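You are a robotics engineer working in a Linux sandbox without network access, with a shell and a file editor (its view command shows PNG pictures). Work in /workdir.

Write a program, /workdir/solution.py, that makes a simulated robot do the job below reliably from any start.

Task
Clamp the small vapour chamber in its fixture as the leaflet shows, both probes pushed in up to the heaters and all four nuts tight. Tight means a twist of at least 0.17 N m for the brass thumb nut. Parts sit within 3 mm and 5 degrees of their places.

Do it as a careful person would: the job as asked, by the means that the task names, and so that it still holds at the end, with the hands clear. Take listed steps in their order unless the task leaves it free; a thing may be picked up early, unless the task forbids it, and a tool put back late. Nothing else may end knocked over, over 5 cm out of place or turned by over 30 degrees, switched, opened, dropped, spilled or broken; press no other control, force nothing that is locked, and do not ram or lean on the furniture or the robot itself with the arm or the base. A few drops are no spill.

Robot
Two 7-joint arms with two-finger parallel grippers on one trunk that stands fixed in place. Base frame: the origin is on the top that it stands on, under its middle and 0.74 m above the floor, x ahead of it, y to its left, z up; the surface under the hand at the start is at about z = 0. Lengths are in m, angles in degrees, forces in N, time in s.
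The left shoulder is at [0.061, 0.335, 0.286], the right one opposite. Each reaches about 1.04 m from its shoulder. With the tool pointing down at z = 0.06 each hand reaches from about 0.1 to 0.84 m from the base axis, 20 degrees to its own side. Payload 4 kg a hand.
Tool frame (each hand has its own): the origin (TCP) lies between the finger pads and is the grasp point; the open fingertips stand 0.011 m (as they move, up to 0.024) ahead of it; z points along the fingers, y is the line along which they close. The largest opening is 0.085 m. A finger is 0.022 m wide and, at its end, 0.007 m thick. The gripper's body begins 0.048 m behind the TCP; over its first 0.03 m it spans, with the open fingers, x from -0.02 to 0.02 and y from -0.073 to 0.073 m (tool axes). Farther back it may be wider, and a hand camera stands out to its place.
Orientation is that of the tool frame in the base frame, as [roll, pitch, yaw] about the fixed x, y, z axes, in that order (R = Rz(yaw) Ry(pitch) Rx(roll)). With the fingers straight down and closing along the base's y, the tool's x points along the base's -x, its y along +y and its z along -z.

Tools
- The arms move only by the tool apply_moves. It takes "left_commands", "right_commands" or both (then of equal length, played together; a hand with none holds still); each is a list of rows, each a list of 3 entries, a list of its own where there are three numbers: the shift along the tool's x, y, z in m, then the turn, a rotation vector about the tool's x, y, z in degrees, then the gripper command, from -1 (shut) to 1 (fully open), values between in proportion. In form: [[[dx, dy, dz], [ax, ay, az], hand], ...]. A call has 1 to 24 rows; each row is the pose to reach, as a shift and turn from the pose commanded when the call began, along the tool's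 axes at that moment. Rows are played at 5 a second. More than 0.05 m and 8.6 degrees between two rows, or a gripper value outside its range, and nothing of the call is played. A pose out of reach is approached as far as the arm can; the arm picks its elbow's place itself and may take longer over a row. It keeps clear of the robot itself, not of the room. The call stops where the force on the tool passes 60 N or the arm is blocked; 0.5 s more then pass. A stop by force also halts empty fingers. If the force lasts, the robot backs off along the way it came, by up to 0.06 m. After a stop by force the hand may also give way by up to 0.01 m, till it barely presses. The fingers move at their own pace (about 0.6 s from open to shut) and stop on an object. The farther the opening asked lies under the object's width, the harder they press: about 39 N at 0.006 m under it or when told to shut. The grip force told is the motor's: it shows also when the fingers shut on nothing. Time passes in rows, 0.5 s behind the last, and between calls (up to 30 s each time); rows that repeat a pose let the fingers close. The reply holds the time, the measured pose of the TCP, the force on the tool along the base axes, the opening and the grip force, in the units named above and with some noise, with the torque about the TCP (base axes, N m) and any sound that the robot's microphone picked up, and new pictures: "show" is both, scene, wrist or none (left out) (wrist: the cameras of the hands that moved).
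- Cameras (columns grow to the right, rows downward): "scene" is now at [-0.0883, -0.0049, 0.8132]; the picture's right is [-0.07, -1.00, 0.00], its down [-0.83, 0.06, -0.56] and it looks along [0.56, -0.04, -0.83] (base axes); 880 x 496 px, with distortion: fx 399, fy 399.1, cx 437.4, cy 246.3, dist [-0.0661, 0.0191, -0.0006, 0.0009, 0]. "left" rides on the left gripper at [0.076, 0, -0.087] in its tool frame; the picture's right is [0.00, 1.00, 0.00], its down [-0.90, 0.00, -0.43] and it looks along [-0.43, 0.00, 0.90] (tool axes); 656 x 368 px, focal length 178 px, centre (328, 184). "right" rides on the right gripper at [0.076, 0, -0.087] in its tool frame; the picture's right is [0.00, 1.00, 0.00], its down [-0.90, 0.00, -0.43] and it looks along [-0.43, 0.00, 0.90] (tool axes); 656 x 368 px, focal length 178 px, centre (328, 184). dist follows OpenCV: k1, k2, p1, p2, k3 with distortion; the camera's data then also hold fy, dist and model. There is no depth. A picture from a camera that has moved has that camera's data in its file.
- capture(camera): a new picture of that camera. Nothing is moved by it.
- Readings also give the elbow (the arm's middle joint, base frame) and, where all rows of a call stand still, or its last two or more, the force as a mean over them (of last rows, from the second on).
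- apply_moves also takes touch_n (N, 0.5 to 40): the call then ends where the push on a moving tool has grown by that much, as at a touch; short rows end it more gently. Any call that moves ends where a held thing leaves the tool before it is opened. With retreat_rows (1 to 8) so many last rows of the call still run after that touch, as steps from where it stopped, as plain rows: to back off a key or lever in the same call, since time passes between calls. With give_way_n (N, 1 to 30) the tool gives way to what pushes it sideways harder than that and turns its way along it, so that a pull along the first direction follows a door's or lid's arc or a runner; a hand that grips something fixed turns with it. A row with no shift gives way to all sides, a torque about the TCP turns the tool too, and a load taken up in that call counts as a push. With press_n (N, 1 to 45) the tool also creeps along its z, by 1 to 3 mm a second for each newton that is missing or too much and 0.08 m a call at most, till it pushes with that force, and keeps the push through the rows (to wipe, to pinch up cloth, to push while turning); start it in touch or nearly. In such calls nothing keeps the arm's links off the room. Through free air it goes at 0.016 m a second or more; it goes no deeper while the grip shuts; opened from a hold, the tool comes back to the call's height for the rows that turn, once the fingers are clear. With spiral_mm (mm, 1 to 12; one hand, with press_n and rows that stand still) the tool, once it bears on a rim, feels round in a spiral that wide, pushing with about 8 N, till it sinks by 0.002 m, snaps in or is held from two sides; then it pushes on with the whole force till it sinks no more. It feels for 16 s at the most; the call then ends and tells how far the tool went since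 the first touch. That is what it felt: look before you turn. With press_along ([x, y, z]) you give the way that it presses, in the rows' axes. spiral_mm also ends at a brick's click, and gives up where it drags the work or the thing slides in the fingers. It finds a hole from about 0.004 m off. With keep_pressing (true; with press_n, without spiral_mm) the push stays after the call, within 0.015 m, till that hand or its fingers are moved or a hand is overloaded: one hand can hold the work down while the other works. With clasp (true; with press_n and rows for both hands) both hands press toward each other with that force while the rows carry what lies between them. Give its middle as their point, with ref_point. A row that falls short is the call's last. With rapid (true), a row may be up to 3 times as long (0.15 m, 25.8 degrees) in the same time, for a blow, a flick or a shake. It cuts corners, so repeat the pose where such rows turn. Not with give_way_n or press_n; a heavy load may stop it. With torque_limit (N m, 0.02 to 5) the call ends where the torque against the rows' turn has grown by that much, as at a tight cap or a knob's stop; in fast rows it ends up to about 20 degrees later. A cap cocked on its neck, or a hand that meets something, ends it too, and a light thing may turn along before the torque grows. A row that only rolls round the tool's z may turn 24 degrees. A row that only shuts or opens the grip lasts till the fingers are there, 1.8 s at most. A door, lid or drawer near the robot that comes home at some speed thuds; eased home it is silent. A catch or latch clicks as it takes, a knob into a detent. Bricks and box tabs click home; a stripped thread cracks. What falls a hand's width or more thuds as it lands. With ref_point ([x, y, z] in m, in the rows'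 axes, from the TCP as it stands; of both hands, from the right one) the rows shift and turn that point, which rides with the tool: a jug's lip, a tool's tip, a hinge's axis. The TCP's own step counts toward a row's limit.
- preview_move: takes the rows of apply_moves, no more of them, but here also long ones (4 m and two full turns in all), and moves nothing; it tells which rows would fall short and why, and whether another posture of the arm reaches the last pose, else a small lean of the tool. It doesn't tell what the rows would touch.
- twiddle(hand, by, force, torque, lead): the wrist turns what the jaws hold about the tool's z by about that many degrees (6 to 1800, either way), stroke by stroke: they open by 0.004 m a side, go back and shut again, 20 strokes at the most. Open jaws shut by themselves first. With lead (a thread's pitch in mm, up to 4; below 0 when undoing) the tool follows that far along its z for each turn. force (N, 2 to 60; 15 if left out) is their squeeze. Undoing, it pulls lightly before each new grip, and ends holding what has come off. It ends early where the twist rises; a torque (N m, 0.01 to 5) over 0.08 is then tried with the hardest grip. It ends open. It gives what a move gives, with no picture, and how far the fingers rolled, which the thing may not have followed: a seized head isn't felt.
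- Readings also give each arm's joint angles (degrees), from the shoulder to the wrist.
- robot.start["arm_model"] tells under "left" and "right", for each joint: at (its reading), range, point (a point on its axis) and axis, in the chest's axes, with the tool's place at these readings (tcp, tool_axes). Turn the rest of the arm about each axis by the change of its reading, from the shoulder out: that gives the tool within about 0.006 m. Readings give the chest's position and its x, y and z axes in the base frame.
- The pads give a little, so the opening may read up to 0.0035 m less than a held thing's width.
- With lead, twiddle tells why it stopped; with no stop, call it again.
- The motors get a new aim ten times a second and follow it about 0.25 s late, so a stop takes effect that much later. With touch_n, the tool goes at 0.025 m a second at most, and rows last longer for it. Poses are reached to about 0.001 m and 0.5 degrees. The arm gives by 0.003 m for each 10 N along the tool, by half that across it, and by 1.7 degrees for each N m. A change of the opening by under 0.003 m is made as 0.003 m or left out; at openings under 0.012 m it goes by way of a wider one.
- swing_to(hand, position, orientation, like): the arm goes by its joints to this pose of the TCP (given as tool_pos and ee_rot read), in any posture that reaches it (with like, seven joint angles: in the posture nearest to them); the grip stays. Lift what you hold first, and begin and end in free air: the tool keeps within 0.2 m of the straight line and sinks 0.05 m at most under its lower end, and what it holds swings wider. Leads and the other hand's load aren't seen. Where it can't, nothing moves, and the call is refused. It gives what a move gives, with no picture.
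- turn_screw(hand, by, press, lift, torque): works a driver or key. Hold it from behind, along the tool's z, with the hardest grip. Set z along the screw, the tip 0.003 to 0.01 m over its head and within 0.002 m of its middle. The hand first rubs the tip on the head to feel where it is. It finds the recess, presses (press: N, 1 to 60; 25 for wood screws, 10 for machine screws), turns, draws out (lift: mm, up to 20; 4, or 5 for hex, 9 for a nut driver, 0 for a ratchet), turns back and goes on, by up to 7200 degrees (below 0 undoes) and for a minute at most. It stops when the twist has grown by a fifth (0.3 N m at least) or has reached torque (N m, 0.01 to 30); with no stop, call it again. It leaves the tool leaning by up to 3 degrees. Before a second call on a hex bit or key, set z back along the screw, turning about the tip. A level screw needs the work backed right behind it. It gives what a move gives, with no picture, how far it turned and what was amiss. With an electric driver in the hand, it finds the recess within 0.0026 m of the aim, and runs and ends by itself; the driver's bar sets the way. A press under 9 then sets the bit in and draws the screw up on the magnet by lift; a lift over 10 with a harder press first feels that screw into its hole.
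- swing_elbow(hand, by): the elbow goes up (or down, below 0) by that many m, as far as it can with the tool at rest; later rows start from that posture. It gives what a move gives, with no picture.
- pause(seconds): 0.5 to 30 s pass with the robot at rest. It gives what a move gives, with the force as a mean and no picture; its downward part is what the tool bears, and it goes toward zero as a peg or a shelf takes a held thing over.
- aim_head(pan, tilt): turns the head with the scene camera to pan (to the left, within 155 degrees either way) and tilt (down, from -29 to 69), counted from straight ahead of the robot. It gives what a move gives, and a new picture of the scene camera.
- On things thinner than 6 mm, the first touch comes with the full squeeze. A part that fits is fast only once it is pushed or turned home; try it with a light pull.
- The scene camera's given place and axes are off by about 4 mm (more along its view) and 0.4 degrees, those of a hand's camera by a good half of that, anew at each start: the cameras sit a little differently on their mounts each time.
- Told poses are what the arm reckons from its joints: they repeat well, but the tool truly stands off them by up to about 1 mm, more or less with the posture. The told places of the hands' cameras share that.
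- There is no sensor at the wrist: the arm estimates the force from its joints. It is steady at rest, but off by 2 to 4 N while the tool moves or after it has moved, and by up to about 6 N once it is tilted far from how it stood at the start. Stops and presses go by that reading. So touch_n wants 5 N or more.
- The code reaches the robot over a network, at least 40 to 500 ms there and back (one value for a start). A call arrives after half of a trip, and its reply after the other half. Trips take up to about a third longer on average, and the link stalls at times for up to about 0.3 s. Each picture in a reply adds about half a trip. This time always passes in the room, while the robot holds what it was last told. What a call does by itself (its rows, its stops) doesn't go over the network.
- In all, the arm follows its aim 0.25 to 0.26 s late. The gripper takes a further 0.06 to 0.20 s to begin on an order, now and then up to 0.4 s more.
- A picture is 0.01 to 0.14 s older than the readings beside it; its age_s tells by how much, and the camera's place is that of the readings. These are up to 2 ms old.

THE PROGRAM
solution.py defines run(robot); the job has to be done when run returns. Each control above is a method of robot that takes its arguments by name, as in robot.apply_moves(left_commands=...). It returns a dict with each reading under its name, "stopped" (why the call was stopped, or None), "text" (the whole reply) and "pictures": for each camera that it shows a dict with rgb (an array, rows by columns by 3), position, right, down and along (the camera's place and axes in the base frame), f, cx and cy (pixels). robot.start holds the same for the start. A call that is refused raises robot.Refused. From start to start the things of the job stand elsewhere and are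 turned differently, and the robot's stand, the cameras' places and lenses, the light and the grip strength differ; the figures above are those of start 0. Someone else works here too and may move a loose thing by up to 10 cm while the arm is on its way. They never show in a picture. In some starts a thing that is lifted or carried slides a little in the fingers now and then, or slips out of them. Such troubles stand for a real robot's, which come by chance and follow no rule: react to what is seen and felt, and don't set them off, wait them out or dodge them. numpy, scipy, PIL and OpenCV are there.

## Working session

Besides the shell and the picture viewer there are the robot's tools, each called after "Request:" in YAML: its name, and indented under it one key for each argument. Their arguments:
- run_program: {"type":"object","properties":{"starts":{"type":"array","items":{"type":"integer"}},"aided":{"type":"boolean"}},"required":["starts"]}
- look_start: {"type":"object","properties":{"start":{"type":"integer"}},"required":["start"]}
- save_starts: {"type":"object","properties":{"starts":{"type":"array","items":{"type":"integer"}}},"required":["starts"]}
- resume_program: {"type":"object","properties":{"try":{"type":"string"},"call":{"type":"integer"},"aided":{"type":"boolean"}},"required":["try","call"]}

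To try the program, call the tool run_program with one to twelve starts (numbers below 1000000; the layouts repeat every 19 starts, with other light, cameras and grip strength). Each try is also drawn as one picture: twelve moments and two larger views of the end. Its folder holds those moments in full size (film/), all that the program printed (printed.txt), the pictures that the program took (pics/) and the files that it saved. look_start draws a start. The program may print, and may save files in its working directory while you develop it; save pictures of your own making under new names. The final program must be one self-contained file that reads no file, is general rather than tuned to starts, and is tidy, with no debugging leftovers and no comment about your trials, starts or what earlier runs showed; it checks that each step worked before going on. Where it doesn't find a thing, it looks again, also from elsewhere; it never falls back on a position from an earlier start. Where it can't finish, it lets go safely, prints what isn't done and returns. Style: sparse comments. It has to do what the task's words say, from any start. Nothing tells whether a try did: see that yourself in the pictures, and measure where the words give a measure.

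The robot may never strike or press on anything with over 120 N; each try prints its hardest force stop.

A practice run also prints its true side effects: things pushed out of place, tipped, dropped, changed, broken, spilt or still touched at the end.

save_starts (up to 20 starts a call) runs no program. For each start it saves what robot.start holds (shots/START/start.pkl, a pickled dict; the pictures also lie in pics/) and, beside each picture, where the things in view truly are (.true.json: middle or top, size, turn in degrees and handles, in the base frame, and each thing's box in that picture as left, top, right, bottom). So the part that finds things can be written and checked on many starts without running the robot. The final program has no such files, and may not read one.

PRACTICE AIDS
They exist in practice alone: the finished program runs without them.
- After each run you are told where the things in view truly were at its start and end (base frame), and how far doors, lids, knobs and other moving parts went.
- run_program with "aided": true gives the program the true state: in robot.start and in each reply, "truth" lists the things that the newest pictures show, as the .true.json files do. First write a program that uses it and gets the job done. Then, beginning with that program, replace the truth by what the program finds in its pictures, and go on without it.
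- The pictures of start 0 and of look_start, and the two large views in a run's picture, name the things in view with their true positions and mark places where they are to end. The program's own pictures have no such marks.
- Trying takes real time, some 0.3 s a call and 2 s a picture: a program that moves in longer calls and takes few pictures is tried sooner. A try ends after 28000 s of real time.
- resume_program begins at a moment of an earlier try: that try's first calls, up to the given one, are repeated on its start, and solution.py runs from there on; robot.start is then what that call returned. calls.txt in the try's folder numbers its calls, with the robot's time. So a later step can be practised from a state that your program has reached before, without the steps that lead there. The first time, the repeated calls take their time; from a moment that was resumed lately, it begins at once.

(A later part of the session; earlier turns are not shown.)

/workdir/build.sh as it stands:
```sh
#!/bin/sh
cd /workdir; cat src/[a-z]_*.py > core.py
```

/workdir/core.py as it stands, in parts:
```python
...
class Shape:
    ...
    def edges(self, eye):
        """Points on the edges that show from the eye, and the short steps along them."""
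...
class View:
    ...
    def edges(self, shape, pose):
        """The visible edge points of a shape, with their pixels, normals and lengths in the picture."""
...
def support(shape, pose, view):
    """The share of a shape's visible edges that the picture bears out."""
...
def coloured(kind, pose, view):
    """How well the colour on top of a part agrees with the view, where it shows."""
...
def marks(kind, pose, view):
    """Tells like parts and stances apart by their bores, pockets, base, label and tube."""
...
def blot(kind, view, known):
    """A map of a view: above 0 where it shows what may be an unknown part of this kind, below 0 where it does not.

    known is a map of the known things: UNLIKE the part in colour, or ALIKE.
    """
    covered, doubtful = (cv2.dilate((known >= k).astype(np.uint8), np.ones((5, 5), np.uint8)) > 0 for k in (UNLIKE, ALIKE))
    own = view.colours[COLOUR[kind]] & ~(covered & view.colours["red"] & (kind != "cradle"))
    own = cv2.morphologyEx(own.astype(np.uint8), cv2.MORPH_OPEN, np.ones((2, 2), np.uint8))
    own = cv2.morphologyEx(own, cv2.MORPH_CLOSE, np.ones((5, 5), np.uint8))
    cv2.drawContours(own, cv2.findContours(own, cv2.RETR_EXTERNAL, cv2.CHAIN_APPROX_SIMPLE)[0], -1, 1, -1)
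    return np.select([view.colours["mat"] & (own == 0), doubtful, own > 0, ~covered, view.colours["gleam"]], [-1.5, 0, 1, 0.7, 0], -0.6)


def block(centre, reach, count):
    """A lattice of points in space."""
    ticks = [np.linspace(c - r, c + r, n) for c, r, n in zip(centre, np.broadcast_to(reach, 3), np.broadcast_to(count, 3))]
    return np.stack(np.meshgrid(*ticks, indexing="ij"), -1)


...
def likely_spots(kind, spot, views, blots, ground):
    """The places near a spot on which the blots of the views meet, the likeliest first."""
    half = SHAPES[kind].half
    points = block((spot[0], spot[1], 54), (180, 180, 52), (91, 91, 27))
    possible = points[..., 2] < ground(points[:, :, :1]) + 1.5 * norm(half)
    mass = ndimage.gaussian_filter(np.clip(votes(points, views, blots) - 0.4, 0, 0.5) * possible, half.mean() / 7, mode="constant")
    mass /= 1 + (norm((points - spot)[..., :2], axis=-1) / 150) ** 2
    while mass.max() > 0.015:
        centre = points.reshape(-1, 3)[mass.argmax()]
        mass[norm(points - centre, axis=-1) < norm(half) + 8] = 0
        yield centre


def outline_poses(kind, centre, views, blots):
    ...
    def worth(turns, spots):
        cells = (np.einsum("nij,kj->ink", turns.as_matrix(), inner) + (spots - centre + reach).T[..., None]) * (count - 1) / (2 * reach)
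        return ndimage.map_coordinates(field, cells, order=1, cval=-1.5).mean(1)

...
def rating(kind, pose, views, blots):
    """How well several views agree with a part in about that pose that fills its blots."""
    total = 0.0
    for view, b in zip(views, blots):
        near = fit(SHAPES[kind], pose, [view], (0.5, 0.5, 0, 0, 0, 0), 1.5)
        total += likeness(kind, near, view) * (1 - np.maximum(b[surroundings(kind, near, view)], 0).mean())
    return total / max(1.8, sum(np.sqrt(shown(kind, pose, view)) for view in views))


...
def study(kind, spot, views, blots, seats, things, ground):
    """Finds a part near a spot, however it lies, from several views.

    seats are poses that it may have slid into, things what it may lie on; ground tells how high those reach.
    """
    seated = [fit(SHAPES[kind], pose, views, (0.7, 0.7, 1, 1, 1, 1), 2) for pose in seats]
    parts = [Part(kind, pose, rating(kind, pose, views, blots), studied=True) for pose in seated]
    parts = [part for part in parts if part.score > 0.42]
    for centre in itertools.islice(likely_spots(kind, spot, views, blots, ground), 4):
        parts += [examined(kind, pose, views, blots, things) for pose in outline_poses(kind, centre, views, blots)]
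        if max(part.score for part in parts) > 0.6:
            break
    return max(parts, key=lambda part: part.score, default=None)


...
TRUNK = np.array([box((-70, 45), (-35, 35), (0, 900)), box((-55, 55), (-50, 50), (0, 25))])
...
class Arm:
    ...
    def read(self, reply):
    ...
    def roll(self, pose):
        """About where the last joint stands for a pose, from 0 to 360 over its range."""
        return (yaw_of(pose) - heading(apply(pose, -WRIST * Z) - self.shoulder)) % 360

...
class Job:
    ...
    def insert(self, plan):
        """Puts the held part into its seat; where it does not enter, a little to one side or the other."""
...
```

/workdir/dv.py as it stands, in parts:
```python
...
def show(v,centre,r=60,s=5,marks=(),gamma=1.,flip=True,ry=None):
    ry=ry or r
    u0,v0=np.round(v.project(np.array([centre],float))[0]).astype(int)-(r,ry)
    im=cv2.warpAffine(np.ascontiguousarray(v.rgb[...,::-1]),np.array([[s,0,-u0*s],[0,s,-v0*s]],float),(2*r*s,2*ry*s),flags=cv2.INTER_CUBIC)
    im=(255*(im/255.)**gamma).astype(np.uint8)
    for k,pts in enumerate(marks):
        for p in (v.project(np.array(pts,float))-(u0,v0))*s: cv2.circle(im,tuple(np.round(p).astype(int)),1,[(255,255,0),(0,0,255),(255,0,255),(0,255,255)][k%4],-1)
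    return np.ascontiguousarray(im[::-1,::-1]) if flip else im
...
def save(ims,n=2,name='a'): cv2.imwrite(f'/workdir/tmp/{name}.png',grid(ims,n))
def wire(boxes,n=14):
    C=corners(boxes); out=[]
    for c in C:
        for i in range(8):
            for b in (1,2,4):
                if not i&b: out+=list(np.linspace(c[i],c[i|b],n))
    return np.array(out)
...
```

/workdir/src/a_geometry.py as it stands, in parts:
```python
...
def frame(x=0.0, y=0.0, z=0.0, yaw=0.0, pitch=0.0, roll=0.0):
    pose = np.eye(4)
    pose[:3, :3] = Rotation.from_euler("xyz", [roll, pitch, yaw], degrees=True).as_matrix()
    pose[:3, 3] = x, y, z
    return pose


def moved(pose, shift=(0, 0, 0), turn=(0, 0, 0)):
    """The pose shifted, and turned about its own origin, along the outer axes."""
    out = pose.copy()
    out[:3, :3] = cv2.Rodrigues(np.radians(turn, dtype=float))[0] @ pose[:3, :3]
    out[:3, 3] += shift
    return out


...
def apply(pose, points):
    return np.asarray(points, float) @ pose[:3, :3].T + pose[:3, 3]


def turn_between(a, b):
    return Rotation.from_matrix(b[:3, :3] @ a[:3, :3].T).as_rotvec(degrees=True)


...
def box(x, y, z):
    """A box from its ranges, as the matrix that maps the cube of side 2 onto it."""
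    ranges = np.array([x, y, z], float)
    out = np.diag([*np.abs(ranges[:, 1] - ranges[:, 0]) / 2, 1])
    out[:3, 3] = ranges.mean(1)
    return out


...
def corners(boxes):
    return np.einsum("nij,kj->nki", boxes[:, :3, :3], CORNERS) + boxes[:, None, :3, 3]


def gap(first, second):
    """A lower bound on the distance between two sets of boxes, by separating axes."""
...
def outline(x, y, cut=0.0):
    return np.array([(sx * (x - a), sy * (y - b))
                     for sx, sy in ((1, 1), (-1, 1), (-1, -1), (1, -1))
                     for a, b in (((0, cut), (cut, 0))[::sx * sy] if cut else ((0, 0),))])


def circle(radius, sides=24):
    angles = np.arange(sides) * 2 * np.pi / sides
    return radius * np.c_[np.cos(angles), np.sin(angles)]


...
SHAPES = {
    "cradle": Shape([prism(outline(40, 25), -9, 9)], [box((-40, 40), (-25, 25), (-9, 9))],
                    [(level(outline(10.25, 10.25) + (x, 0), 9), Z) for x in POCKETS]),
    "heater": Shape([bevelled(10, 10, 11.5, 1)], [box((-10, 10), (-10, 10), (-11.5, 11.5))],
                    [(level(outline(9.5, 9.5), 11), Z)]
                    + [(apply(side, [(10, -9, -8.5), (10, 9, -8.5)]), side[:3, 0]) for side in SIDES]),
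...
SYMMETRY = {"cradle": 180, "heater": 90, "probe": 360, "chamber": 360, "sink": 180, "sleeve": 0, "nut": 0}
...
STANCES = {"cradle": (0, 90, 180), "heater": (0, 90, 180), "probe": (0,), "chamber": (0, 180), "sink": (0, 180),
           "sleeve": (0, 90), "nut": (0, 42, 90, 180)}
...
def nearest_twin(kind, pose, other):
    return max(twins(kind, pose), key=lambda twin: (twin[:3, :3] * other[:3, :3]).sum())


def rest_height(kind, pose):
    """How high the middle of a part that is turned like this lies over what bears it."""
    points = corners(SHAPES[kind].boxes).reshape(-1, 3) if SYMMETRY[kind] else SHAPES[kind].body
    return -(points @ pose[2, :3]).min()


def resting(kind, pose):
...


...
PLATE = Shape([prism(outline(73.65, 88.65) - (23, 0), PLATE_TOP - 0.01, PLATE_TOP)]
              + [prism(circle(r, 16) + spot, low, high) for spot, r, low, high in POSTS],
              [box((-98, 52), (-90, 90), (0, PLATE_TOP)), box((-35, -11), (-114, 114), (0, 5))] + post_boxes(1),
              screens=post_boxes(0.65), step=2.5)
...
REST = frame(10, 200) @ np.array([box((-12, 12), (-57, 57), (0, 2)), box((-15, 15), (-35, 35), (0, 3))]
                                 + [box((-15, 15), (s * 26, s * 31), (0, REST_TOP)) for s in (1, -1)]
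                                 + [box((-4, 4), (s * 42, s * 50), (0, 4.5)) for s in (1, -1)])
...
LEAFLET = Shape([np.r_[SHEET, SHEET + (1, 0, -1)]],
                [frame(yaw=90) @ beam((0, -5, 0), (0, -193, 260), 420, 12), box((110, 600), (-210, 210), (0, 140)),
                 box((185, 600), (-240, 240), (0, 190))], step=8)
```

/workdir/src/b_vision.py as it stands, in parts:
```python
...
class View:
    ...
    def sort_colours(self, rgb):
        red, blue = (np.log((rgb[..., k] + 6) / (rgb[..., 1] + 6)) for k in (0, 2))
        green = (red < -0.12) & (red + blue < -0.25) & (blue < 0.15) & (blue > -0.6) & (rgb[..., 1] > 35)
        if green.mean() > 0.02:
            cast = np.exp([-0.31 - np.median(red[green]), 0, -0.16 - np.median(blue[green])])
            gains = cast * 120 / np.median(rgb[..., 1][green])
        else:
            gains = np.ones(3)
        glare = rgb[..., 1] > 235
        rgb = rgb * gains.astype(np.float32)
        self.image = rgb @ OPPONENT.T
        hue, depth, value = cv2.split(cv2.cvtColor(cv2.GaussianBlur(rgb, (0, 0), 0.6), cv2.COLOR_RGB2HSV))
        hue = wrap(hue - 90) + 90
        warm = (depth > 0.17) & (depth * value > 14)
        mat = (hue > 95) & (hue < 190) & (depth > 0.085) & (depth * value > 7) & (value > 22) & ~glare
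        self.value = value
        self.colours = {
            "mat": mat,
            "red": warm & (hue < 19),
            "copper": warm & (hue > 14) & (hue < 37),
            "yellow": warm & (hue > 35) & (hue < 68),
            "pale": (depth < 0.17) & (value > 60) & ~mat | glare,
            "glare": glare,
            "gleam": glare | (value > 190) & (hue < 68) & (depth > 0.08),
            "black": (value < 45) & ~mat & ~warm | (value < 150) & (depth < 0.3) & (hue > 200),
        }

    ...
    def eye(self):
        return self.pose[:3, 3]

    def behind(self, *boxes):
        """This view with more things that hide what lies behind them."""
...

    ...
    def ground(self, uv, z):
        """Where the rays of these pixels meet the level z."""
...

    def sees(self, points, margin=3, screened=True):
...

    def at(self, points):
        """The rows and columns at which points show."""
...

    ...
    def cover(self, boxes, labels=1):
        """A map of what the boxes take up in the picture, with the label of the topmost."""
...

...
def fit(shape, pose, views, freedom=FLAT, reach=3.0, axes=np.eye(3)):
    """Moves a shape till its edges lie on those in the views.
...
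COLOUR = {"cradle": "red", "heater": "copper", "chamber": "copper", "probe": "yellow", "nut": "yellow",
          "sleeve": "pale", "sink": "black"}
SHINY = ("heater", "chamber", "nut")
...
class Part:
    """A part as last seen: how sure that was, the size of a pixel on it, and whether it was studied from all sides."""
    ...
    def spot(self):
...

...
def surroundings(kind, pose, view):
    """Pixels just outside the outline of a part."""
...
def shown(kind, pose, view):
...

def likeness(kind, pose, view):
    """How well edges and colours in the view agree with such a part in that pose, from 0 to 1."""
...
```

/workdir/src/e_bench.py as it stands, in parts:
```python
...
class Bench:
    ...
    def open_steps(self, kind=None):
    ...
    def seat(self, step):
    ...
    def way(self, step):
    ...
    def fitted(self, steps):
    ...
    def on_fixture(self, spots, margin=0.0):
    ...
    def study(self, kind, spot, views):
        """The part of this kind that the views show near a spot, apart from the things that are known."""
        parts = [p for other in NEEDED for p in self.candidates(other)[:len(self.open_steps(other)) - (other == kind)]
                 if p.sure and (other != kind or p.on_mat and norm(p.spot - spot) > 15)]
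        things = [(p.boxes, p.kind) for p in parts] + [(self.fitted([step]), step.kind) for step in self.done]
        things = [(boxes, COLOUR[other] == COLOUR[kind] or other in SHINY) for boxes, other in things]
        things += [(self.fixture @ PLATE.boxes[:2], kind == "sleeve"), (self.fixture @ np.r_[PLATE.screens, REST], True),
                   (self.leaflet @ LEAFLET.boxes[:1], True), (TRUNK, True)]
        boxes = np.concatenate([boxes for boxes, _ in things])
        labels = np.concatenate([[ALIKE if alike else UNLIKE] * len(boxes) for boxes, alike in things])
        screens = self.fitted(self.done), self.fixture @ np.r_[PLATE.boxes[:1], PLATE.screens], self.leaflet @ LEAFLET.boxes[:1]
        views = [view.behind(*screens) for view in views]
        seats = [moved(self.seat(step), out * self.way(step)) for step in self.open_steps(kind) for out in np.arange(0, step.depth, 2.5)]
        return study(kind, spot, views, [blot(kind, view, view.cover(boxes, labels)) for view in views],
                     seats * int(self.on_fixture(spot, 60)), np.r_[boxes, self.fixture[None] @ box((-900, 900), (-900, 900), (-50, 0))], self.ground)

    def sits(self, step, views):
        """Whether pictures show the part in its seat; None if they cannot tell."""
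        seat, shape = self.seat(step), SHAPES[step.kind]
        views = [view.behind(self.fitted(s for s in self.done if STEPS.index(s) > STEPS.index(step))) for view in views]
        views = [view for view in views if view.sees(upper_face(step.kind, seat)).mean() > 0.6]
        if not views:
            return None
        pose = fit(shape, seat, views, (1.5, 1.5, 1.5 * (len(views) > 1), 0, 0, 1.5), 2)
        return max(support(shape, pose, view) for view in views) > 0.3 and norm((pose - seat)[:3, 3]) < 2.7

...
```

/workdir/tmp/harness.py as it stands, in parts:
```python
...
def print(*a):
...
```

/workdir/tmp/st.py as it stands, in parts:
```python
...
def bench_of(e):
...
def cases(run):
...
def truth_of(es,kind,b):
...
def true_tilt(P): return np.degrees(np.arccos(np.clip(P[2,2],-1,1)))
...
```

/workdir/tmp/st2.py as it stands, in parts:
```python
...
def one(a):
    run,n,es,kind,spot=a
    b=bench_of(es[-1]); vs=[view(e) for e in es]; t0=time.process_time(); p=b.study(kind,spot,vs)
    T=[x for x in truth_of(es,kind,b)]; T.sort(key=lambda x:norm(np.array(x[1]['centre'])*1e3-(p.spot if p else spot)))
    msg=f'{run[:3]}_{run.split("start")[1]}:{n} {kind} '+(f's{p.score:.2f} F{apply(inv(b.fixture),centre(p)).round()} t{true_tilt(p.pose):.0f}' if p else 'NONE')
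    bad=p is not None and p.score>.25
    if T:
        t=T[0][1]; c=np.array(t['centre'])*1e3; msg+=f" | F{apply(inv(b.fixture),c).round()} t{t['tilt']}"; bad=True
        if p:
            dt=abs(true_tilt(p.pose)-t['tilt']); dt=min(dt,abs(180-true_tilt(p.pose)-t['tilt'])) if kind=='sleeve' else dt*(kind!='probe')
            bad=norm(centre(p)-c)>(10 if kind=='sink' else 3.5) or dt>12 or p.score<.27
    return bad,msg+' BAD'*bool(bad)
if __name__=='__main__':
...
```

View /workdir/tmp/a.png

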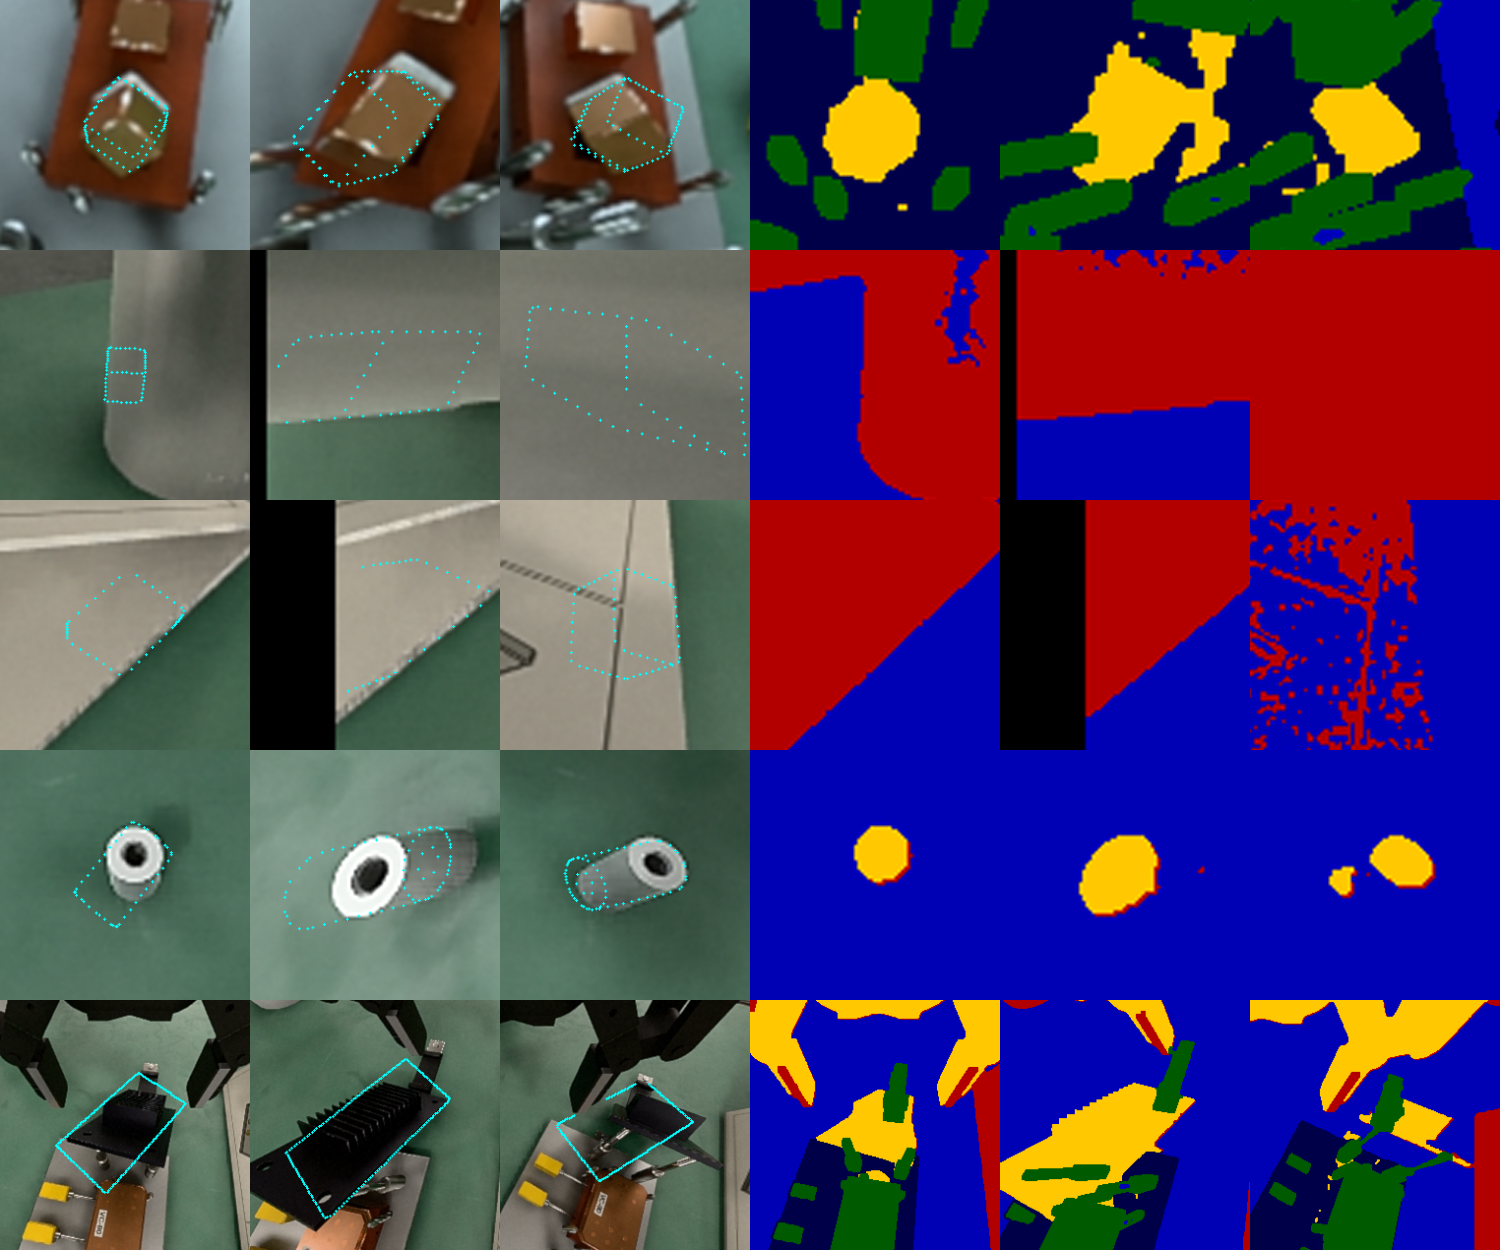

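```bash
cd /workdir && cat > src/b_wstudy.py <<'E'


# ---------------------------------------------------------------- parts that have fallen

# What known things look like; a shiny one may show any colour.
LOOKS = ("mat", "shiny", "red", "yellow", "pale", "black")


def widened(mask):
    return cv2.dilate(mask.astype(np.uint8), np.ones((5, 5), np.uint8)) > 0


def blot(kind, view, boxes, looks):
    """A map of a view: above 0 where it shows what may be an unknown part of this kind, below 0 where it does not."""
    colours, labels = view.colours, view.cover(boxes, [LOOKS.index(look) for look in looks])
    near = {look: widened(labels == n) for n, look in enumerate(LOOKS)}
    known = np.any([near[look] & colours[look] for look in LOOKS[2:]], 0) | (labels > 0) & (colours["black"] | colours["red"])
    own = colours[COLOUR[kind]] & ~(known & colours["red"] & (kind != "cradle"))
    own = cv2.morphologyEx(own.astype(np.uint8), cv2.MORPH_OPEN, np.ones((2, 2), np.uint8))
    own = cv2.morphologyEx(own, cv2.MORPH_CLOSE, np.ones((5, 5), np.uint8))
    if kind != "sink":
        cv2.drawContours(own, cv2.findContours(own * ~known, cv2.RETR_EXTERNAL, cv2.CHAIN_APPROX_SIMPLE)[0], -1, 1, -1)
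    doubtful = near["shiny"] | near.get(COLOUR[kind], False) | widened(view.cover(view.screens[:7]))
    return np.select([colours["faint"] & (kind == "sleeve") & near["mat"], colours["mat"] & (own == 0), doubtful, own > 0, known],
                     [0.5, -1.5, 0, 1, -1], 0.7 if kind in SHINY or kind == "sleeve" else 0.2)


def block(centre, reach, count):
    """A lattice of points in space."""
    ticks = [np.linspace(c - r, c + r, n) for c, r, n in zip(centre, np.broadcast_to(reach, 3), np.broadcast_to(count, 3))]
    return np.stack(np.meshgrid(*ticks, indexing="ij"), -1)


def votes(points, views, blots):
    """What the blot of each view says of points in space, and whether it sees them."""
    flat, shape = points.reshape(-1, 3), (len(views), *points.shape[:-1])
    seen = np.array([view.sees(flat) for view in views]).reshape(shape)
    return np.array([b[view.at(flat)] for view, b in zip(views, blots)]).reshape(shape) * seen, seen


def likely_spots(kind, spot, views, blots, ground):
    """The places near a spot on which the blots of the views meet, the likeliest first."""
    half = SHAPES[kind].half
    points = block((spot[0], spot[1], 54), (180, 180, 52), (91, 91, 27))
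    said, seen = votes(points, views, blots)
    mass = np.clip(said.sum(0) / np.maximum(seen.sum(0), 2) - 0.4, 0, 0.5)
    mass *= points[..., 2] < ground(points[:, :, :1]) + 1.5 * norm(half)
    mass = ndimage.gaussian_filter(mass, half.mean() / 7, mode="constant") / (1 + (norm((points - spot)[..., :2], axis=-1) / 150) ** 2)
    while mass.max() > 0.015:
        centre = points.reshape(-1, 3)[mass.argmax()]
        mass[norm(points - centre, axis=-1) < norm(half) + 8] = 0
        yield centre


@functools.cache
def facets(kind):
    """Points on the faces of a part, and for each the outward area that it stands for."""
    ticks = (-0.88, -0.33, 0.33, 0.88)
    if SYMMETRY[kind]:
        unit = [(np.roll((s, a, b), k), np.roll(s * X, k) / 4) for k in range(3) for s in (1, -1) for a in ticks for b in ticks]
    else:
        unit = [((*r * out, s), s * Z / 8) for out in circle(1, 12) for r in (0.5, 0.9) for s in (1, -1)]
        unit += [((*out, z), np.r_[out, 0] / 4) for out in circle(1, 12) for z in ticks]
    points, areas = np.array(unit).transpose(1, 0, 2)
    boxes = SHAPES[kind].boxes[:1 + (kind in ("sink", "nut"))]
    return (np.concatenate([apply(b, points) for b in boxes]),
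            np.concatenate([areas * np.linalg.det(b) / np.diag(b)[:3] for b in boxes]))


def outline_poses(kind, centre, views, blots):
    """Poses near a point in which a part's outline best fills its blots: some for each of its stances, and some at any tilt."""
    half, count = SHAPES[kind].half, 45
    reach = 1.3 * norm(half) + 12
    grid = block(centre, reach, count)
    fields = [ndimage.gaussian_filter(said - 2.0 * (grid[..., 2] < -4), 0.5) for said in votes(grid, views, blots)[0]]
    points, areas = facets(kind)

    def worth(turns, spots):
        turns, total = turns.as_matrix(), 0
        cells = (np.einsum("nij,kj->ink", turns, points) + (spots - centre + reach).T[..., None]) * (count - 1) / (2 * reach)
        for view, field in zip(views, fields):
            facing = np.einsum("nij,ni->nj", turns, view.eye - spots) @ areas.T - (points * areas).sum(1)
            front = facing > 0
            facing[front] *= ndimage.map_coordinates(field, cells[:, front], order=1, cval=-1.5)
            total += (facing * front).sum(1) / norm(view.eye - spots, axis=1)
        return total

    rng = np.random.default_rng(0)
    groups = [(Rotation.from_euler("xz", [(roll, a) for a in range(0, 360, 6)], degrees=True), Z, 5) for roll in STANCES[kind]]
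    for turns, axes, wanted in groups + [(Rotation.random(400, rng), 1, 30)]:
        spots = centre + rng.normal(0, 2, (len(turns), 3))
        best = worth(turns, spots)
        for n, spread in enumerate(np.geomspace(1, 0.05, 110)):
            if n == 45:
                keep = np.argsort(-best)[:120]
                turns, spots, best = turns[keep], spots[keep], best[keep]
            new_turns = Rotation.from_rotvec(rng.normal(0, 0.25 * spread, spots.shape) * axes) * turns
            new_spots = spots + rng.normal(0, 0.15 * half.max() * spread, spots.shape)
            scores = worth(new_turns, new_spots)
            better = scores > best
            turns[better], spots[better], best[better] = new_turns[better], new_spots[better], scores[better]
        poses = []
        for n in np.argsort(-best):
            pose = moved(frame(*spots[n]), turn=turns[n].as_rotvec(degrees=True))
            if len(poses) < wanted and all(norm(turn_between(nearest_twin(kind, pose, p), p)) > 12 for p in poses):
                poses.append(pose)
        yield from poses


def rating(kind, pose, views, blots):
    """How well several views agree with a part in about that pose that fills its blots."""
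    total, (points, areas) = 0.0, facets(kind)
    for view, b in zip(views, blots):
        near = fit(SHAPES[kind], pose, [view], (0.5, 0.5, 0, 0, 0, 0), 1.5)
        inner = apply(near, 0.9 * points)
        weights = np.maximum(((apply(inv(near), view.eye) - points) * areas).sum(1), 0) * view.sees(inner) + 1e-9
        beyond = np.average(b[view.at(inner)] < 0, weights=weights)
        total += likeness(kind, near, view) * (1 - beyond) * (b[surroundings(kind, near, view)] < 0.3).mean()
    return total / max(1.8, sum(np.sqrt(shown(kind, pose, view)) for view in views))


def examined(kind, pose, views, blots, things):
    """A part fitted to the views from that pose, and rated. One that lies flat on one of the things is the likelier."""
    square = resting(kind, pose)
    pose = fit(SHAPES[kind], pose, views, (4, 4, 4, 12 * (not square), 12 * (not square), 12))
    score, inside = rating(kind, pose, views, blots), np.abs(inv(things) @ pose[:, 3])[:, :3] < 1
    heights = pose[2, 3] - rest_height(kind, pose) - corners(things[inside[:, :2].all(1)])[..., 2].max(1)
    lift = min(heights, key=abs, default=np.inf)
    if square and abs(lift) < 3.5:
        pose = moved(pose, -lift * Z)
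    else:
        score *= 0.85 if gap(pose @ SHAPES[kind].boxes, things) < 4 and heights.max(initial=-9) > -4 else 0.5
    return Part(kind, nearest_twin(kind, pose, np.eye(4)), score, studied=True)


def study(kind, spot, views, blots, seats, things, ground):
    """Finds a part near a spot, however it lies, from several views.

    seats are poses that it may have slid into, things what it may lie on; ground tells how high those reach.
    """
    seated = [fit(SHAPES[kind], pose, views, (0.7, 0.7, 1, 1, 1, 1), 2) for pose in seats]
    parts = [Part(kind, pose, rating(kind, pose, views, blots), studied=True) for pose in seated]
    parts = [part for part in parts if part.score > 0.4]
    for centre in itertools.islice(likely_spots(kind, spot, views, blots, ground), 4):
        parts += [examined(kind, pose, views, blots, things) for pose in outline_poses(kind, centre, views, blots)]
        if max(part.score for part in parts) > 0.5:
            break
    return max(parts, key=lambda part: part.score, default=None)
E
python3 - <<'E'
def sub(f,a,b):
    s=open(f).read(); assert s.count(a)==1,(f,a,s.count(a)); open(f,'w').write(s.replace(a,b))
e='src/e_bench.py'; t=open(e).read()
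a=t.index('        things = [(p.boxes, p.kind)'); b=t.index('    def sits(')
t=t[:a]+'''        things = [(p.boxes, p.kind) for p in parts] + [(self.fitted([step]), step.kind) for step in self.done]
        things = [(boxes, "shiny" if other in SHINY else COLOUR[other]) for boxes, other in things]
        things += [(self.fixture @ PLATE.boxes[:2], "pale"), (self.fixture @ np.r_[PLATE.screens, REST], "shiny"),
                   (self.leaflet @ LEAFLET.boxes[:1], "shiny"), (TRUNK, "shiny")]
        boxes, looks = np.concatenate([boxes for boxes, _ in things]), [look for boxes, look in things for _ in boxes]
        blots = [blot(kind, view, boxes, looks) for view in views]
        screens = self.fitted(self.done), self.fixture @ np.r_[PLATE.boxes[:1], PLATE.screens], self.leaflet @ LEAFLET.boxes[:1]
        seats = [moved(self.seat(step), out * self.way(step)) for step in self.open_steps(kind) for out in np.arange(0, step.depth, 2.5)]
        return study(kind, spot, [view.behind(*screens) for view in views], blots, seats * int(self.on_fixture(spot, 60)),
                     np.r_[boxes, self.fixture[None] @ box((-900, 900), (-900, 900), (-50, 0))], self.ground)

'''+t[b:]
open(e,'w').write(t)
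sub('src/b_vision.py','''            "red": warm''','''            "faint": mat & (depth < 0.65 * cv2.medianBlur(np.uint8(255 * depth), 61) / 255),
            "red": warm''')
sub('src/b_wstudy.py','widened(view.cover(view.screens[:7]))','widened(view.cover(view.screens))')
t=open('tmp/st2.py').read()
t=t.replace("T=[x for x in truth_of(es,kind,b)];","T=[x for x in truth_of(es,kind,b) if norm((np.array(x[1]['centre'])*1e3-spot)[:2])<175];")
t=t.replace("return bad,msg+' BAD'*bool(bad)","return bad,msg+' BAD'*bool(bad)+f' {time.process_time()-t0:.0f}s'")
open('tmp/st2.py','w').write(t)
E
sh build.sh; OMP_NUM_THREADS=1 timeout 570 python3 tmp/st2.py 018_start2 018_start5 018_start6 018_start7 018_start11
```

```text
018_2:296 sink s0.23 F[ -2. 100.  16.] t0 | F[  3. 114.  63.] t40 BAD 7s
018_2:305 sink s0.38 F[ 2. 98. 45.] t142 | F[  3. 114.  63.] t40 BAD 7s
018_2:315 sink s0.48 F[ 2. 99. 44.] t140 | F[  3. 114.  63.] t40 BAD 10s
018_2:324 sink s0.40 F[  4. 103.  49.] t136 | F[  3. 114.  63.] t40 BAD 10s
018_2:489 sink s0.30 F[  1. 114.  63.] t42 BAD 5s
018_2:835 sleeve s0.92 F[ -24. -179.   13.] t0 BAD 2s
018_6:564 sink s0.38 F[  1. 112.  43.] t142 | F[-12. 117.  56.] t37 BAD 7s
018_6:573 sink s0.40 F[  1. 107.  38.] t143 | F[-12. 117.  56.] t37 BAD 10s
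018_6:631 sink s0.34 F[  0. 107.  36.] t144 | F[-12. 117.  56.] t37 BAD 8s
018_6:651 sink s0.34 F[ -7. 105.  20.] t170 BAD 3s
018_6:1303 sleeve s0.06 F[151. -31.  26.] t90 | F[-3. 67. 61.] t90 BAD 6s
018_6:1505 sleeve s0.06 F[171. 170.  49.] t81 | F[-3. 67. 61.] t90 BAD 5s
018_11:167 heater s0.39 F[-51.   1.  22.] t90 | F[-52.  -1.  24.] t0 BAD 7s
13 bad of 83
```

```bash
cd /workdir && cat > tmp/cand.py <<'E'
import sys; sys.path.insert(0,"/workdir"); sys.path.insert(0,"/workdir/tmp")
from st import *
import core
keep=[]
plain=core.examined
def spy(kind,pose,views,blots,things):
    p=plain(kind,pose,views,blots,things); keep.append((p,views,blots,pose)); return p
core.examined=spy
ims=[]
for a in sys.argv[1:]:
  run,_,ns=a.partition(':')
  for n,es,kind,spot in cases(run):
    if str(n) not in ns.split(','): continue
    keep.clear(); b=bench_of(es[-1]); vs=[view(e) for e in es]; b.study(kind,spot,vs)
    T=truth_of(es,kind,b)[0][1]; c=np.array(T['centre'])*1e3
    keep.sort(key=lambda k:-k[0].score); true=[k for k in keep if abs(true_tilt(k[0].pose)-T['tilt'])<10 and norm(centre(k[0])-c)<14][:2]
    for p,views,blots,pose in keep[:1]+true:
        print(n,f's{p.score:.2f} t{true_tilt(p.pose):.0f}',apply(inv(b.fixture),centre(p)).round(),[np.round([support(p.shape,p.pose,v),shown(kind,p.pose,v),coloured(kind,p.pose,v),marks(kind,p.pose,v),(bl[surroundings(kind,p.pose,v)]<.3).mean(),rating(kind,p.pose,[v],[bl])],2).tolist() for v,bl in zip(views,blots)])
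    p,views,blots,pose=(true or keep)[0]; R=int(max(40,1.5*norm(p.shape.half))); S=250
    row=[cv2.resize(show(v,p.spot,R,max(1,S//2//R),[v.edges(p.shape,p.pose)[0][::2],wire(p.boxes[1:],8)][:len(p.boxes)]),(S,S)) for v in views]
    for v,bl in zip(views,blots):
        w=copy.copy(v); w.rgb=np.stack([np.clip(bl,0,1)*255,(bl==0)*90+np.clip(bl,0,1)*200*(bl==1),np.clip(-bl,0,1.5)*120],-1).astype(np.uint8)
        row.append(cv2.resize(show(w,p.spot,R,max(1,S//2//R)),(S,S)))
    ims+=row
save(ims,6)
E
python3 tmp/cand.py 018_start2:315,296 018_start6:573
```

```text
296 s0.23 t0 [ -2. 100.  16.] [[0.21, 0.5, 1.0, 1.0, 0.78, 0.13], [0.15, 0.5, 1.0, 1.0, 0.75, 0.11], [0.01, 0.25, 0.48, 1.0, 0.93, 0.01]]
296 s0.20 t38 [ -5. 114.  57.] [[0.24, 1.0, 1.0, 1.0, 0.93, 0.24], [0.31, 1.0, 1.0, 1.0, 0.94, 0.3], [0.17, 1.0, 1.0, 1.0, 0.89, 0.13]]
296 s0.17 t39 [ -2. 113.  56.] [[0.13, 1.0, 1.0, 1.0, 0.94, 0.19], [0.24, 1.0, 1.0, 1.0, 0.96, 0.27], [0.11, 0.75, 0.96, 1.0, 0.84, 0.09]]
315 s0.48 t140 [ 2. 99. 44.] [[0.49, 1.0, 1.0, 1.0, 0.97, 0.38], [0.52, 0.75, 1.0, 1.0, 0.71, 0.28], [0.3, 1.0, 1.0, 1.0, 0.83, 0.24]]
315 s0.18 t40 [  1. 113.  53.] [[0.42, 1.0, 1.0, 1.0, 0.85, 0.31], [0.19, 0.75, 1.0, 1.0, 0.52, 0.14], [0.1, 1.0, 1.0, 1.0, 0.83, 0.14]]
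315 s0.17 t43 [ -0. 108.  58.] [[0.27, 1.0, 0.67, 1.0, 0.94, 0.18], [0.43, 0.5, 1.0, 1.0, 0.73, 0.22], [0.16, 1.0, 0.72, 1.0, 0.79, 0.11]]
573 s0.40 t143 [  1. 107.  38.] [[0.48, 1.0, 1.0, 1.0, 0.84, 0.32], [0.21, 0.75, 1.0, 1.0, 0.69, 0.16], [0.31, 1.0, 1.0, 1.0, 0.86, 0.26]]
573 s0.39 t38 [-12. 118.  54.] [[0.73, 1.0, 1.0, 1.0, 0.93, 0.47], [0.18, 0.75, 1.0, 1.0, 0.9, 0.38], [0.51, 1.0, 1.0, 1.0, 0.98, 0.39]]
573 s0.27 t36 [-12. 117.  50.] [[0.38, 1.0, 1.0, 1.0, 0.92, 0.41], [0.19, 0.75, 1.0, 1.0, 0.77, 0.16], [0.34, 1.0, 1.0, 1.0, 0.95, 0.3]]
```

View /workdir/tmp/a.png

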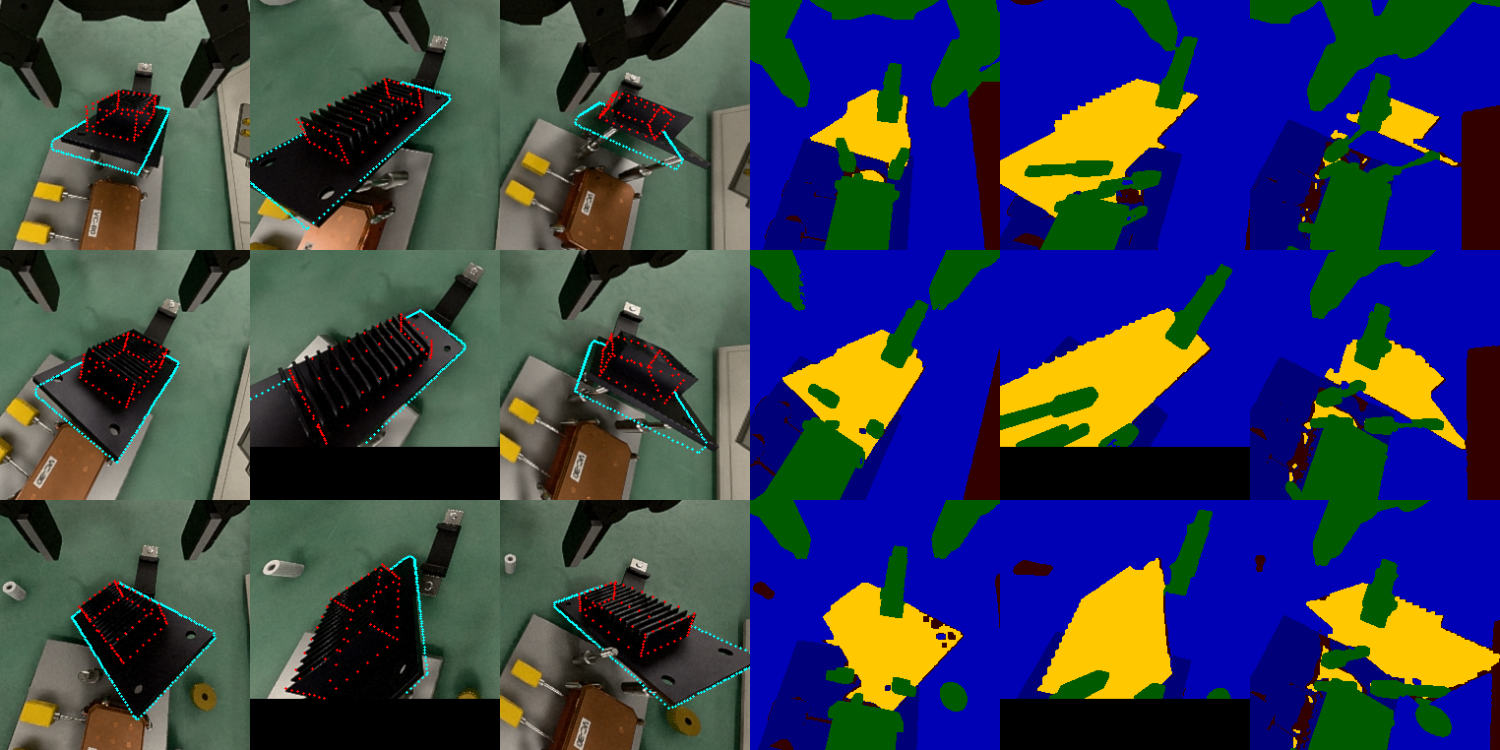

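```bash
cd /workdir && python3 - <<'E'
def sub(f,a,b):
    s=open(f).read(); assert s.count(a)==1,(f,a,s.count(a)); open(f,'w').write(s.replace(a,b))
sub('src/b_wstudy.py','''    pose = fit(SHAPES[kind], pose, views, (4, 4, 4, 12 * (not square), 12 * (not square), 12))
''','''    for reach in np.arange(3, SHAPES[kind].half.max() / 6 + 3, 4)[::-1]:
        pose = fit(SHAPES[kind], pose, views, (4, 4, 4, 12 * (not square), 12 * (not square), 12), reach)
''')
sub('src/b_wstudy.py','''(b[surroundings(kind, near, view)] < 0.3).mean()''','''(b[surroundings(kind, near, view)] < 0.3).mean() ** (1 + (kind == "sink"))''')
E
sh build.sh; OMP_NUM_THREADS=1 timeout 570 python3 tmp/st2.py -v 018_start2:296,305,315,324,489,456,465,553,562 018_start6:564,573,631,641,651,1019,1111,1128 018_start7:295
```

```text
018_2:296 sink s0.55 F[  2. 116.  64.] t40 | F[  3. 114.  63.] t40 7s
018_2:305 sink s0.39 F[ 2. 99. 43.] t140 | F[  3. 114.  63.] t40 BAD 13s
018_2:315 sink s0.49 F[  2. 115.  61.] t41 | F[  3. 114.  63.] t40 19s
018_2:324 sink s0.53 F[  2. 114.  62.] t40 | F[  3. 114.  63.] t40 7s
018_2:456 sink s0.35 F[ 8. 99. 68.] t143 | F[  3. 115.  62.] t40 BAD 15s
018_2:465 sink s0.67 F[  2. 116.  62.] t41 | F[  3. 115.  62.] t40 6s
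018_2:489 sink s0.20 F[ -1. 110.  58.] t137 8s
018_2:553 sink s0.34 F[  3. 115.  62.] t37 | F[  3. 115.  62.] t40 11s
018_2:562 sink s0.37 F[  1. 115.  61.] t42 | F[  3. 115.  62.] t40 16s
018_6:564 sink s0.42 F[ -7. 113.  40.] t148 | F[-12. 117.  56.] t37 BAD 11s
018_6:573 sink s0.42 F[ -6. 108.  41.] t143 | F[-12. 117.  56.] t37 BAD 17s
018_6:631 sink s0.33 F[ -2. 111.  47.] t138 | F[-12. 117.  56.] t37 BAD 11s
018_6:641 sink s0.49 F[-12. 117.  55.] t37 | F[-12. 117.  56.] t37 18s
018_6:651 sink s0.48 F[ -3. 113.  45.] t141 BAD 5s
018_6:1019 sink s0.44 F[ -1. 111.  43.] t142 | F[-12. 117.  56.] t37 BAD 17s
018_6:1111 sink s0.60 F[-13. 119.  57.] t39 | F[-12. 117.  56.] t37 6s
018_6:1128 sink s0.71 F[-30. 126.  20.] t5 | F[-29. 126.  21.] t6 6s
018_7:295 chamber s0.54 F[30. 16. 46.] t29 | F[30. 15. 48.] t29 5s
7 bad of 18
```

```bash
cd /workdir && python3 - <<'E'
def sub(f,a,b):
    s=open(f).read(); assert s.count(a)==1,(f,a,s.count(a)); open(f,'w').write(s.replace(a,b))
s='src/b_wstudy.py'
sub(s,'''def outline_poses(''','''def distinct(kind, poses):
    """The poses that are not turned much like an earlier one."""
    kept = []
    for pose in poses:
        if all(norm(turn_between(nearest_twin(kind, pose, other), other)) > 12 for other in kept):
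            kept.append(pose)
            yield pose


def lookalikes(part):
    """The poses in which a part has about the same outline."""
    turns = [moved(np.eye(4), turn=turn) for turn in Rotation.create_group("O").as_rotvec(degrees=True)]
    half = part.shape.half
    return distinct(part.kind, [part.pose @ turn for turn in turns if np.allclose(np.abs(apply(turn, half)), half, atol=2)])


def outline_poses(''')
sub(s,'''        poses = []
        for n in np.argsort(-best):
            pose = moved(frame(*spots[n]), turn=turns[n].as_rotvec(degrees=True))
            if len(poses) < wanted and all(norm(turn_between(nearest_twin(kind, pose, p), p)) > 12 for p in poses):
                poses.append(pose)
        yield from poses
''','''        poses = (moved(frame(*spots[n]), turn=turns[n].as_rotvec(degrees=True)) for n in np.argsort(-best))
        yield from itertools.islice(distinct(kind, poses), wanted)
''')
sub(s,'''        if max(part.score for part in parts) > 0.5:
            break
    return max(parts, key=lambda part: part.score, default=None)
''','''        best = max(parts, key=lambda part: part.score)
        parts += [examined(kind, pose, views, blots, things) for pose in lookalikes(best)]
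        if best.score > 0.4:
            break
    return max(parts, key=lambda part: part.score * (0.8 if kind == "sink" and part.pose[2, 2] < 0 else 1), default=None)
''')
sub(s,"(Rotation.random(400, rng), 1, 30)","(Rotation.random(400, rng), 1, 20)")
E
sh build.sh; OMP_NUM_THREADS=1 timeout 570 python3 tmp/st2.py 018_start2 018_start5 018_start6 018_start7 018_start11 018_start6:641,1019,1111 018_start2:456,465,553,562
```

```text
018_2:835 sleeve s0.92 F[ -24. -179.   13.] t0 BAD 2s
018_6:104 heater s0.35 F[-0. 23. 39.] t127 | F[ 0. 22. 39.] t51 BAD 8s
018_6:388 probe s0.85 F[-213.    1.    8.] t0 | F[-165.   -0.    8.] t0 BAD 1s
018_6:488 probe s0.87 F[-194.    1.    8.] t0 | F[-146.   -0.    8.] t90 BAD 1s
018_6:631 sink s0.33 F[ -1. 110.  48.] t138 | F[-12. 117.  56.] t37 BAD 11s
018_6:651 sink s0.48 F[ -3. 113.  45.] t141 BAD 5s
018_6:1303 sleeve s0.06 F[151. -31.  26.] t90 | F[-3. 67. 61.] t90 BAD 6s
018_6:1505 sleeve s0.06 F[171. 170.  49.] t81 | F[-3. 67. 61.] t90 BAD 4s
018_11:167 heater s0.39 F[-51.   1.  22.] t90 | F[-52.  -1.  24.] t0 BAD 6s
9 bad of 90
```

```bash
cd /workdir && OMP_NUM_THREADS=1 timeout 570 python3 tmp/st2.py -v 018_start5:112,124,136,202,360,381,400 018_start6:77,90,104,1175,1194,1260,1269 018_start11:179,191,203 018_start2:112,734 | cut -c1-90; ls runs | grep "016\|017"
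```

```text
018_5:112 heater s0.44 F[ -0. -19.  37.] t52 | F[ -0. -17.  38.] t58 2s
018_5:124 heater s0.44 F[  0. -19.  36.] t50 | F[ -0. -17.  38.] t58 3s
018_5:136 heater s0.45 F[  0. -18.  37.] t48 | F[ -0. -17.  38.] t58 2s
018_5:202 heater s0.40 F[ -0. -19.  37.] t50 | F[ -0. -17.  38.] t58 2s
018_5:360 heater s0.25 F[  0. -17.  35.] t49 | F[ -0. -17.  38.] t58 BAD 8s
018_5:381 heater s0.41 F[ -0. -17.  36.] t51 | F[ -0. -17.  38.] t58 2s
018_5:400 heater s0.49 F[ -1. -18.  39.] t128 | F[ -0. -17.  38.] t58 BAD 2s
018_6:77 heater s0.64 F[ 0. 23. 38.] t45 | F[ 0. 22. 39.] t51 3s
018_6:90 heater s0.63 F[ 0. 23. 38.] t48 | F[ 0. 22. 39.] t51 3s
018_6:104 heater s0.35 F[-0. 23. 39.] t127 | F[ 0. 22. 39.] t51 BAD 8s
018_6:1175 sleeve s0.80 F[-4. 68. 61.] t90 | F[-4. 67. 61.] t90 3s
018_6:1194 sleeve s0.95 F[-3. 68. 61.] t90 | F[-4. 67. 61.] t90 3s
018_6:1260 sleeve s0.93 F[  18. -150.    8.] t90 | F[  18. -152.    7.] t90 3s
018_6:1269 sleeve s0.90 F[-3. 68. 61.] t90 | F[-3. 67. 61.] t90 4s
018_11:179 heater s0.42 F[-52.  -1.  24.] t0 | F[-52.  -1.  24.] t0 2s
018_11:191 heater s0.44 F[-52.  -0.  24.] t0 | F[-52.  -1.  24.] t0 2s
018_11:203 heater s0.45 F[-52.  -0.  24.] t0 | F[-52.  -1.  24.] t0 2s
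018_2:112 heater s0.62 F[ -0. -21.  29.] t2 | F[  0. -21.  30.] t0 2s
018_2:734 sleeve s0.78 F[ 28. -62.  67.] t0 | F[ 28. -63.  66.] t0 3s
3 bad of 19
016_start0
016_start18
016_start4
016_start6
017_start6
```

```bash
cd /workdir && python3 - <<'E'
def sub(f,a,b):
    s=open(f).read(); assert s.count(a)==1,(f,a,s.count(a)); open(f,'w').write(s.replace(a,b))
sub('tmp/cand.py',"true=[k for k in keep if abs(true_tilt(k[0].pose)-T['tilt'])<10 and","true=[k for k in keep if (kind=='probe' or abs(true_tilt(k[0].pose)-T['tilt'])<10) and")
sub('tmp/cand.py',"T=truth_of(es,kind,b)[0][1];","T=min(truth_of(es,kind,b),key=lambda x:norm(np.array(x[1]['centre'])*1e3-spot))[1];")
sub('tmp/cand.py',"R=int(max(40,1.5*norm(p.shape.half)))","R=int(max(40+30*(kind=='probe'),1.5*norm(p.shape.half)))")
E
python3 tmp/cand.py 018_start6:388 018_start11:167 018_start5:400
```

```text
388 s0.85 t0 [-213.    1.    8.] [[0.27, 1.0, 1.0, 0.98, 1.0, 0.33], [0.62, 1.0, 1.0, 1.0, 1.0, 0.45], [0.27, 1.0, 1.0, 1.0, 1.0, 0.34]]
388 s0.85 t0 [-165.    0.    8.] [[0.64, 1.0, 1.0, 0.98, 1.0, 0.47], [0.72, 1.0, 1.0, 1.0, 0.99, 0.47], [0.63, 1.0, 1.0, 1.0, 1.0, 0.46]]
388 s0.85 t0 [-165.    0.    8.] [[0.7, 1.0, 1.0, 0.98, 1.0, 0.48], [0.78, 1.0, 1.0, 1.0, 0.99, 0.49], [0.56, 1.0, 1.0, 1.0, 1.0, 0.46]]
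167 s0.39 t90 [-51.   1.  22.] [[0.38, 1.0, 1.0, 0.5, 1.0, 0.17], [0.4, 1.0, 1.0, 0.42, 0.77, 0.07], [0.43, 1.0, 1.0, 0.69, 0.72, 0.28]]
167 s0.36 t0 [-51.  -0.  24.] [[0.66, 1.0, 1.0, 0.5, 1.0, 0.23], [0.59, 1.0, 1.0, 0.49, 0.88, 0.15], [0.69, 1.0, 1.0, 0.49, 0.76, 0.22]]
167 s0.36 t0 [-51.  -0.  24.] [[0.66, 1.0, 1.0, 0.5, 1.0, 0.23], [0.59, 1.0, 1.0, 0.49, 0.88, 0.15], [0.69, 1.0, 1.0, 0.49, 0.76, 0.22]]
400 s0.49 t128 [ -1. -18.  39.] [[0.68, 0.88, 0.99, 1.0, 0.83, 0.39], [0.44, 0.88, 1.0, 0.99, 0.58, 0.19], [0.64, 0.88, 1.0, 0.93, 0.93, 0.32]]
400 s0.45 t48 [  0. -18.  37.] [[0.56, 0.71, 1.0, 1.0, 0.81, 0.28], [0.38, 0.71, 1.0, 1.0, 0.5, 0.15], [0.4, 0.71, 1.0, 0.99, 1.0, 0.31]]
400 s0.45 t48 [  0. -18.  37.] [[0.55, 0.71, 1.0, 1.0, 0.89, 0.29], [0.41, 0.71, 1.0, 1.0, 0.46, 0.15], [0.45, 0.71, 1.0, 0.97, 0.96, 0.3]]
```

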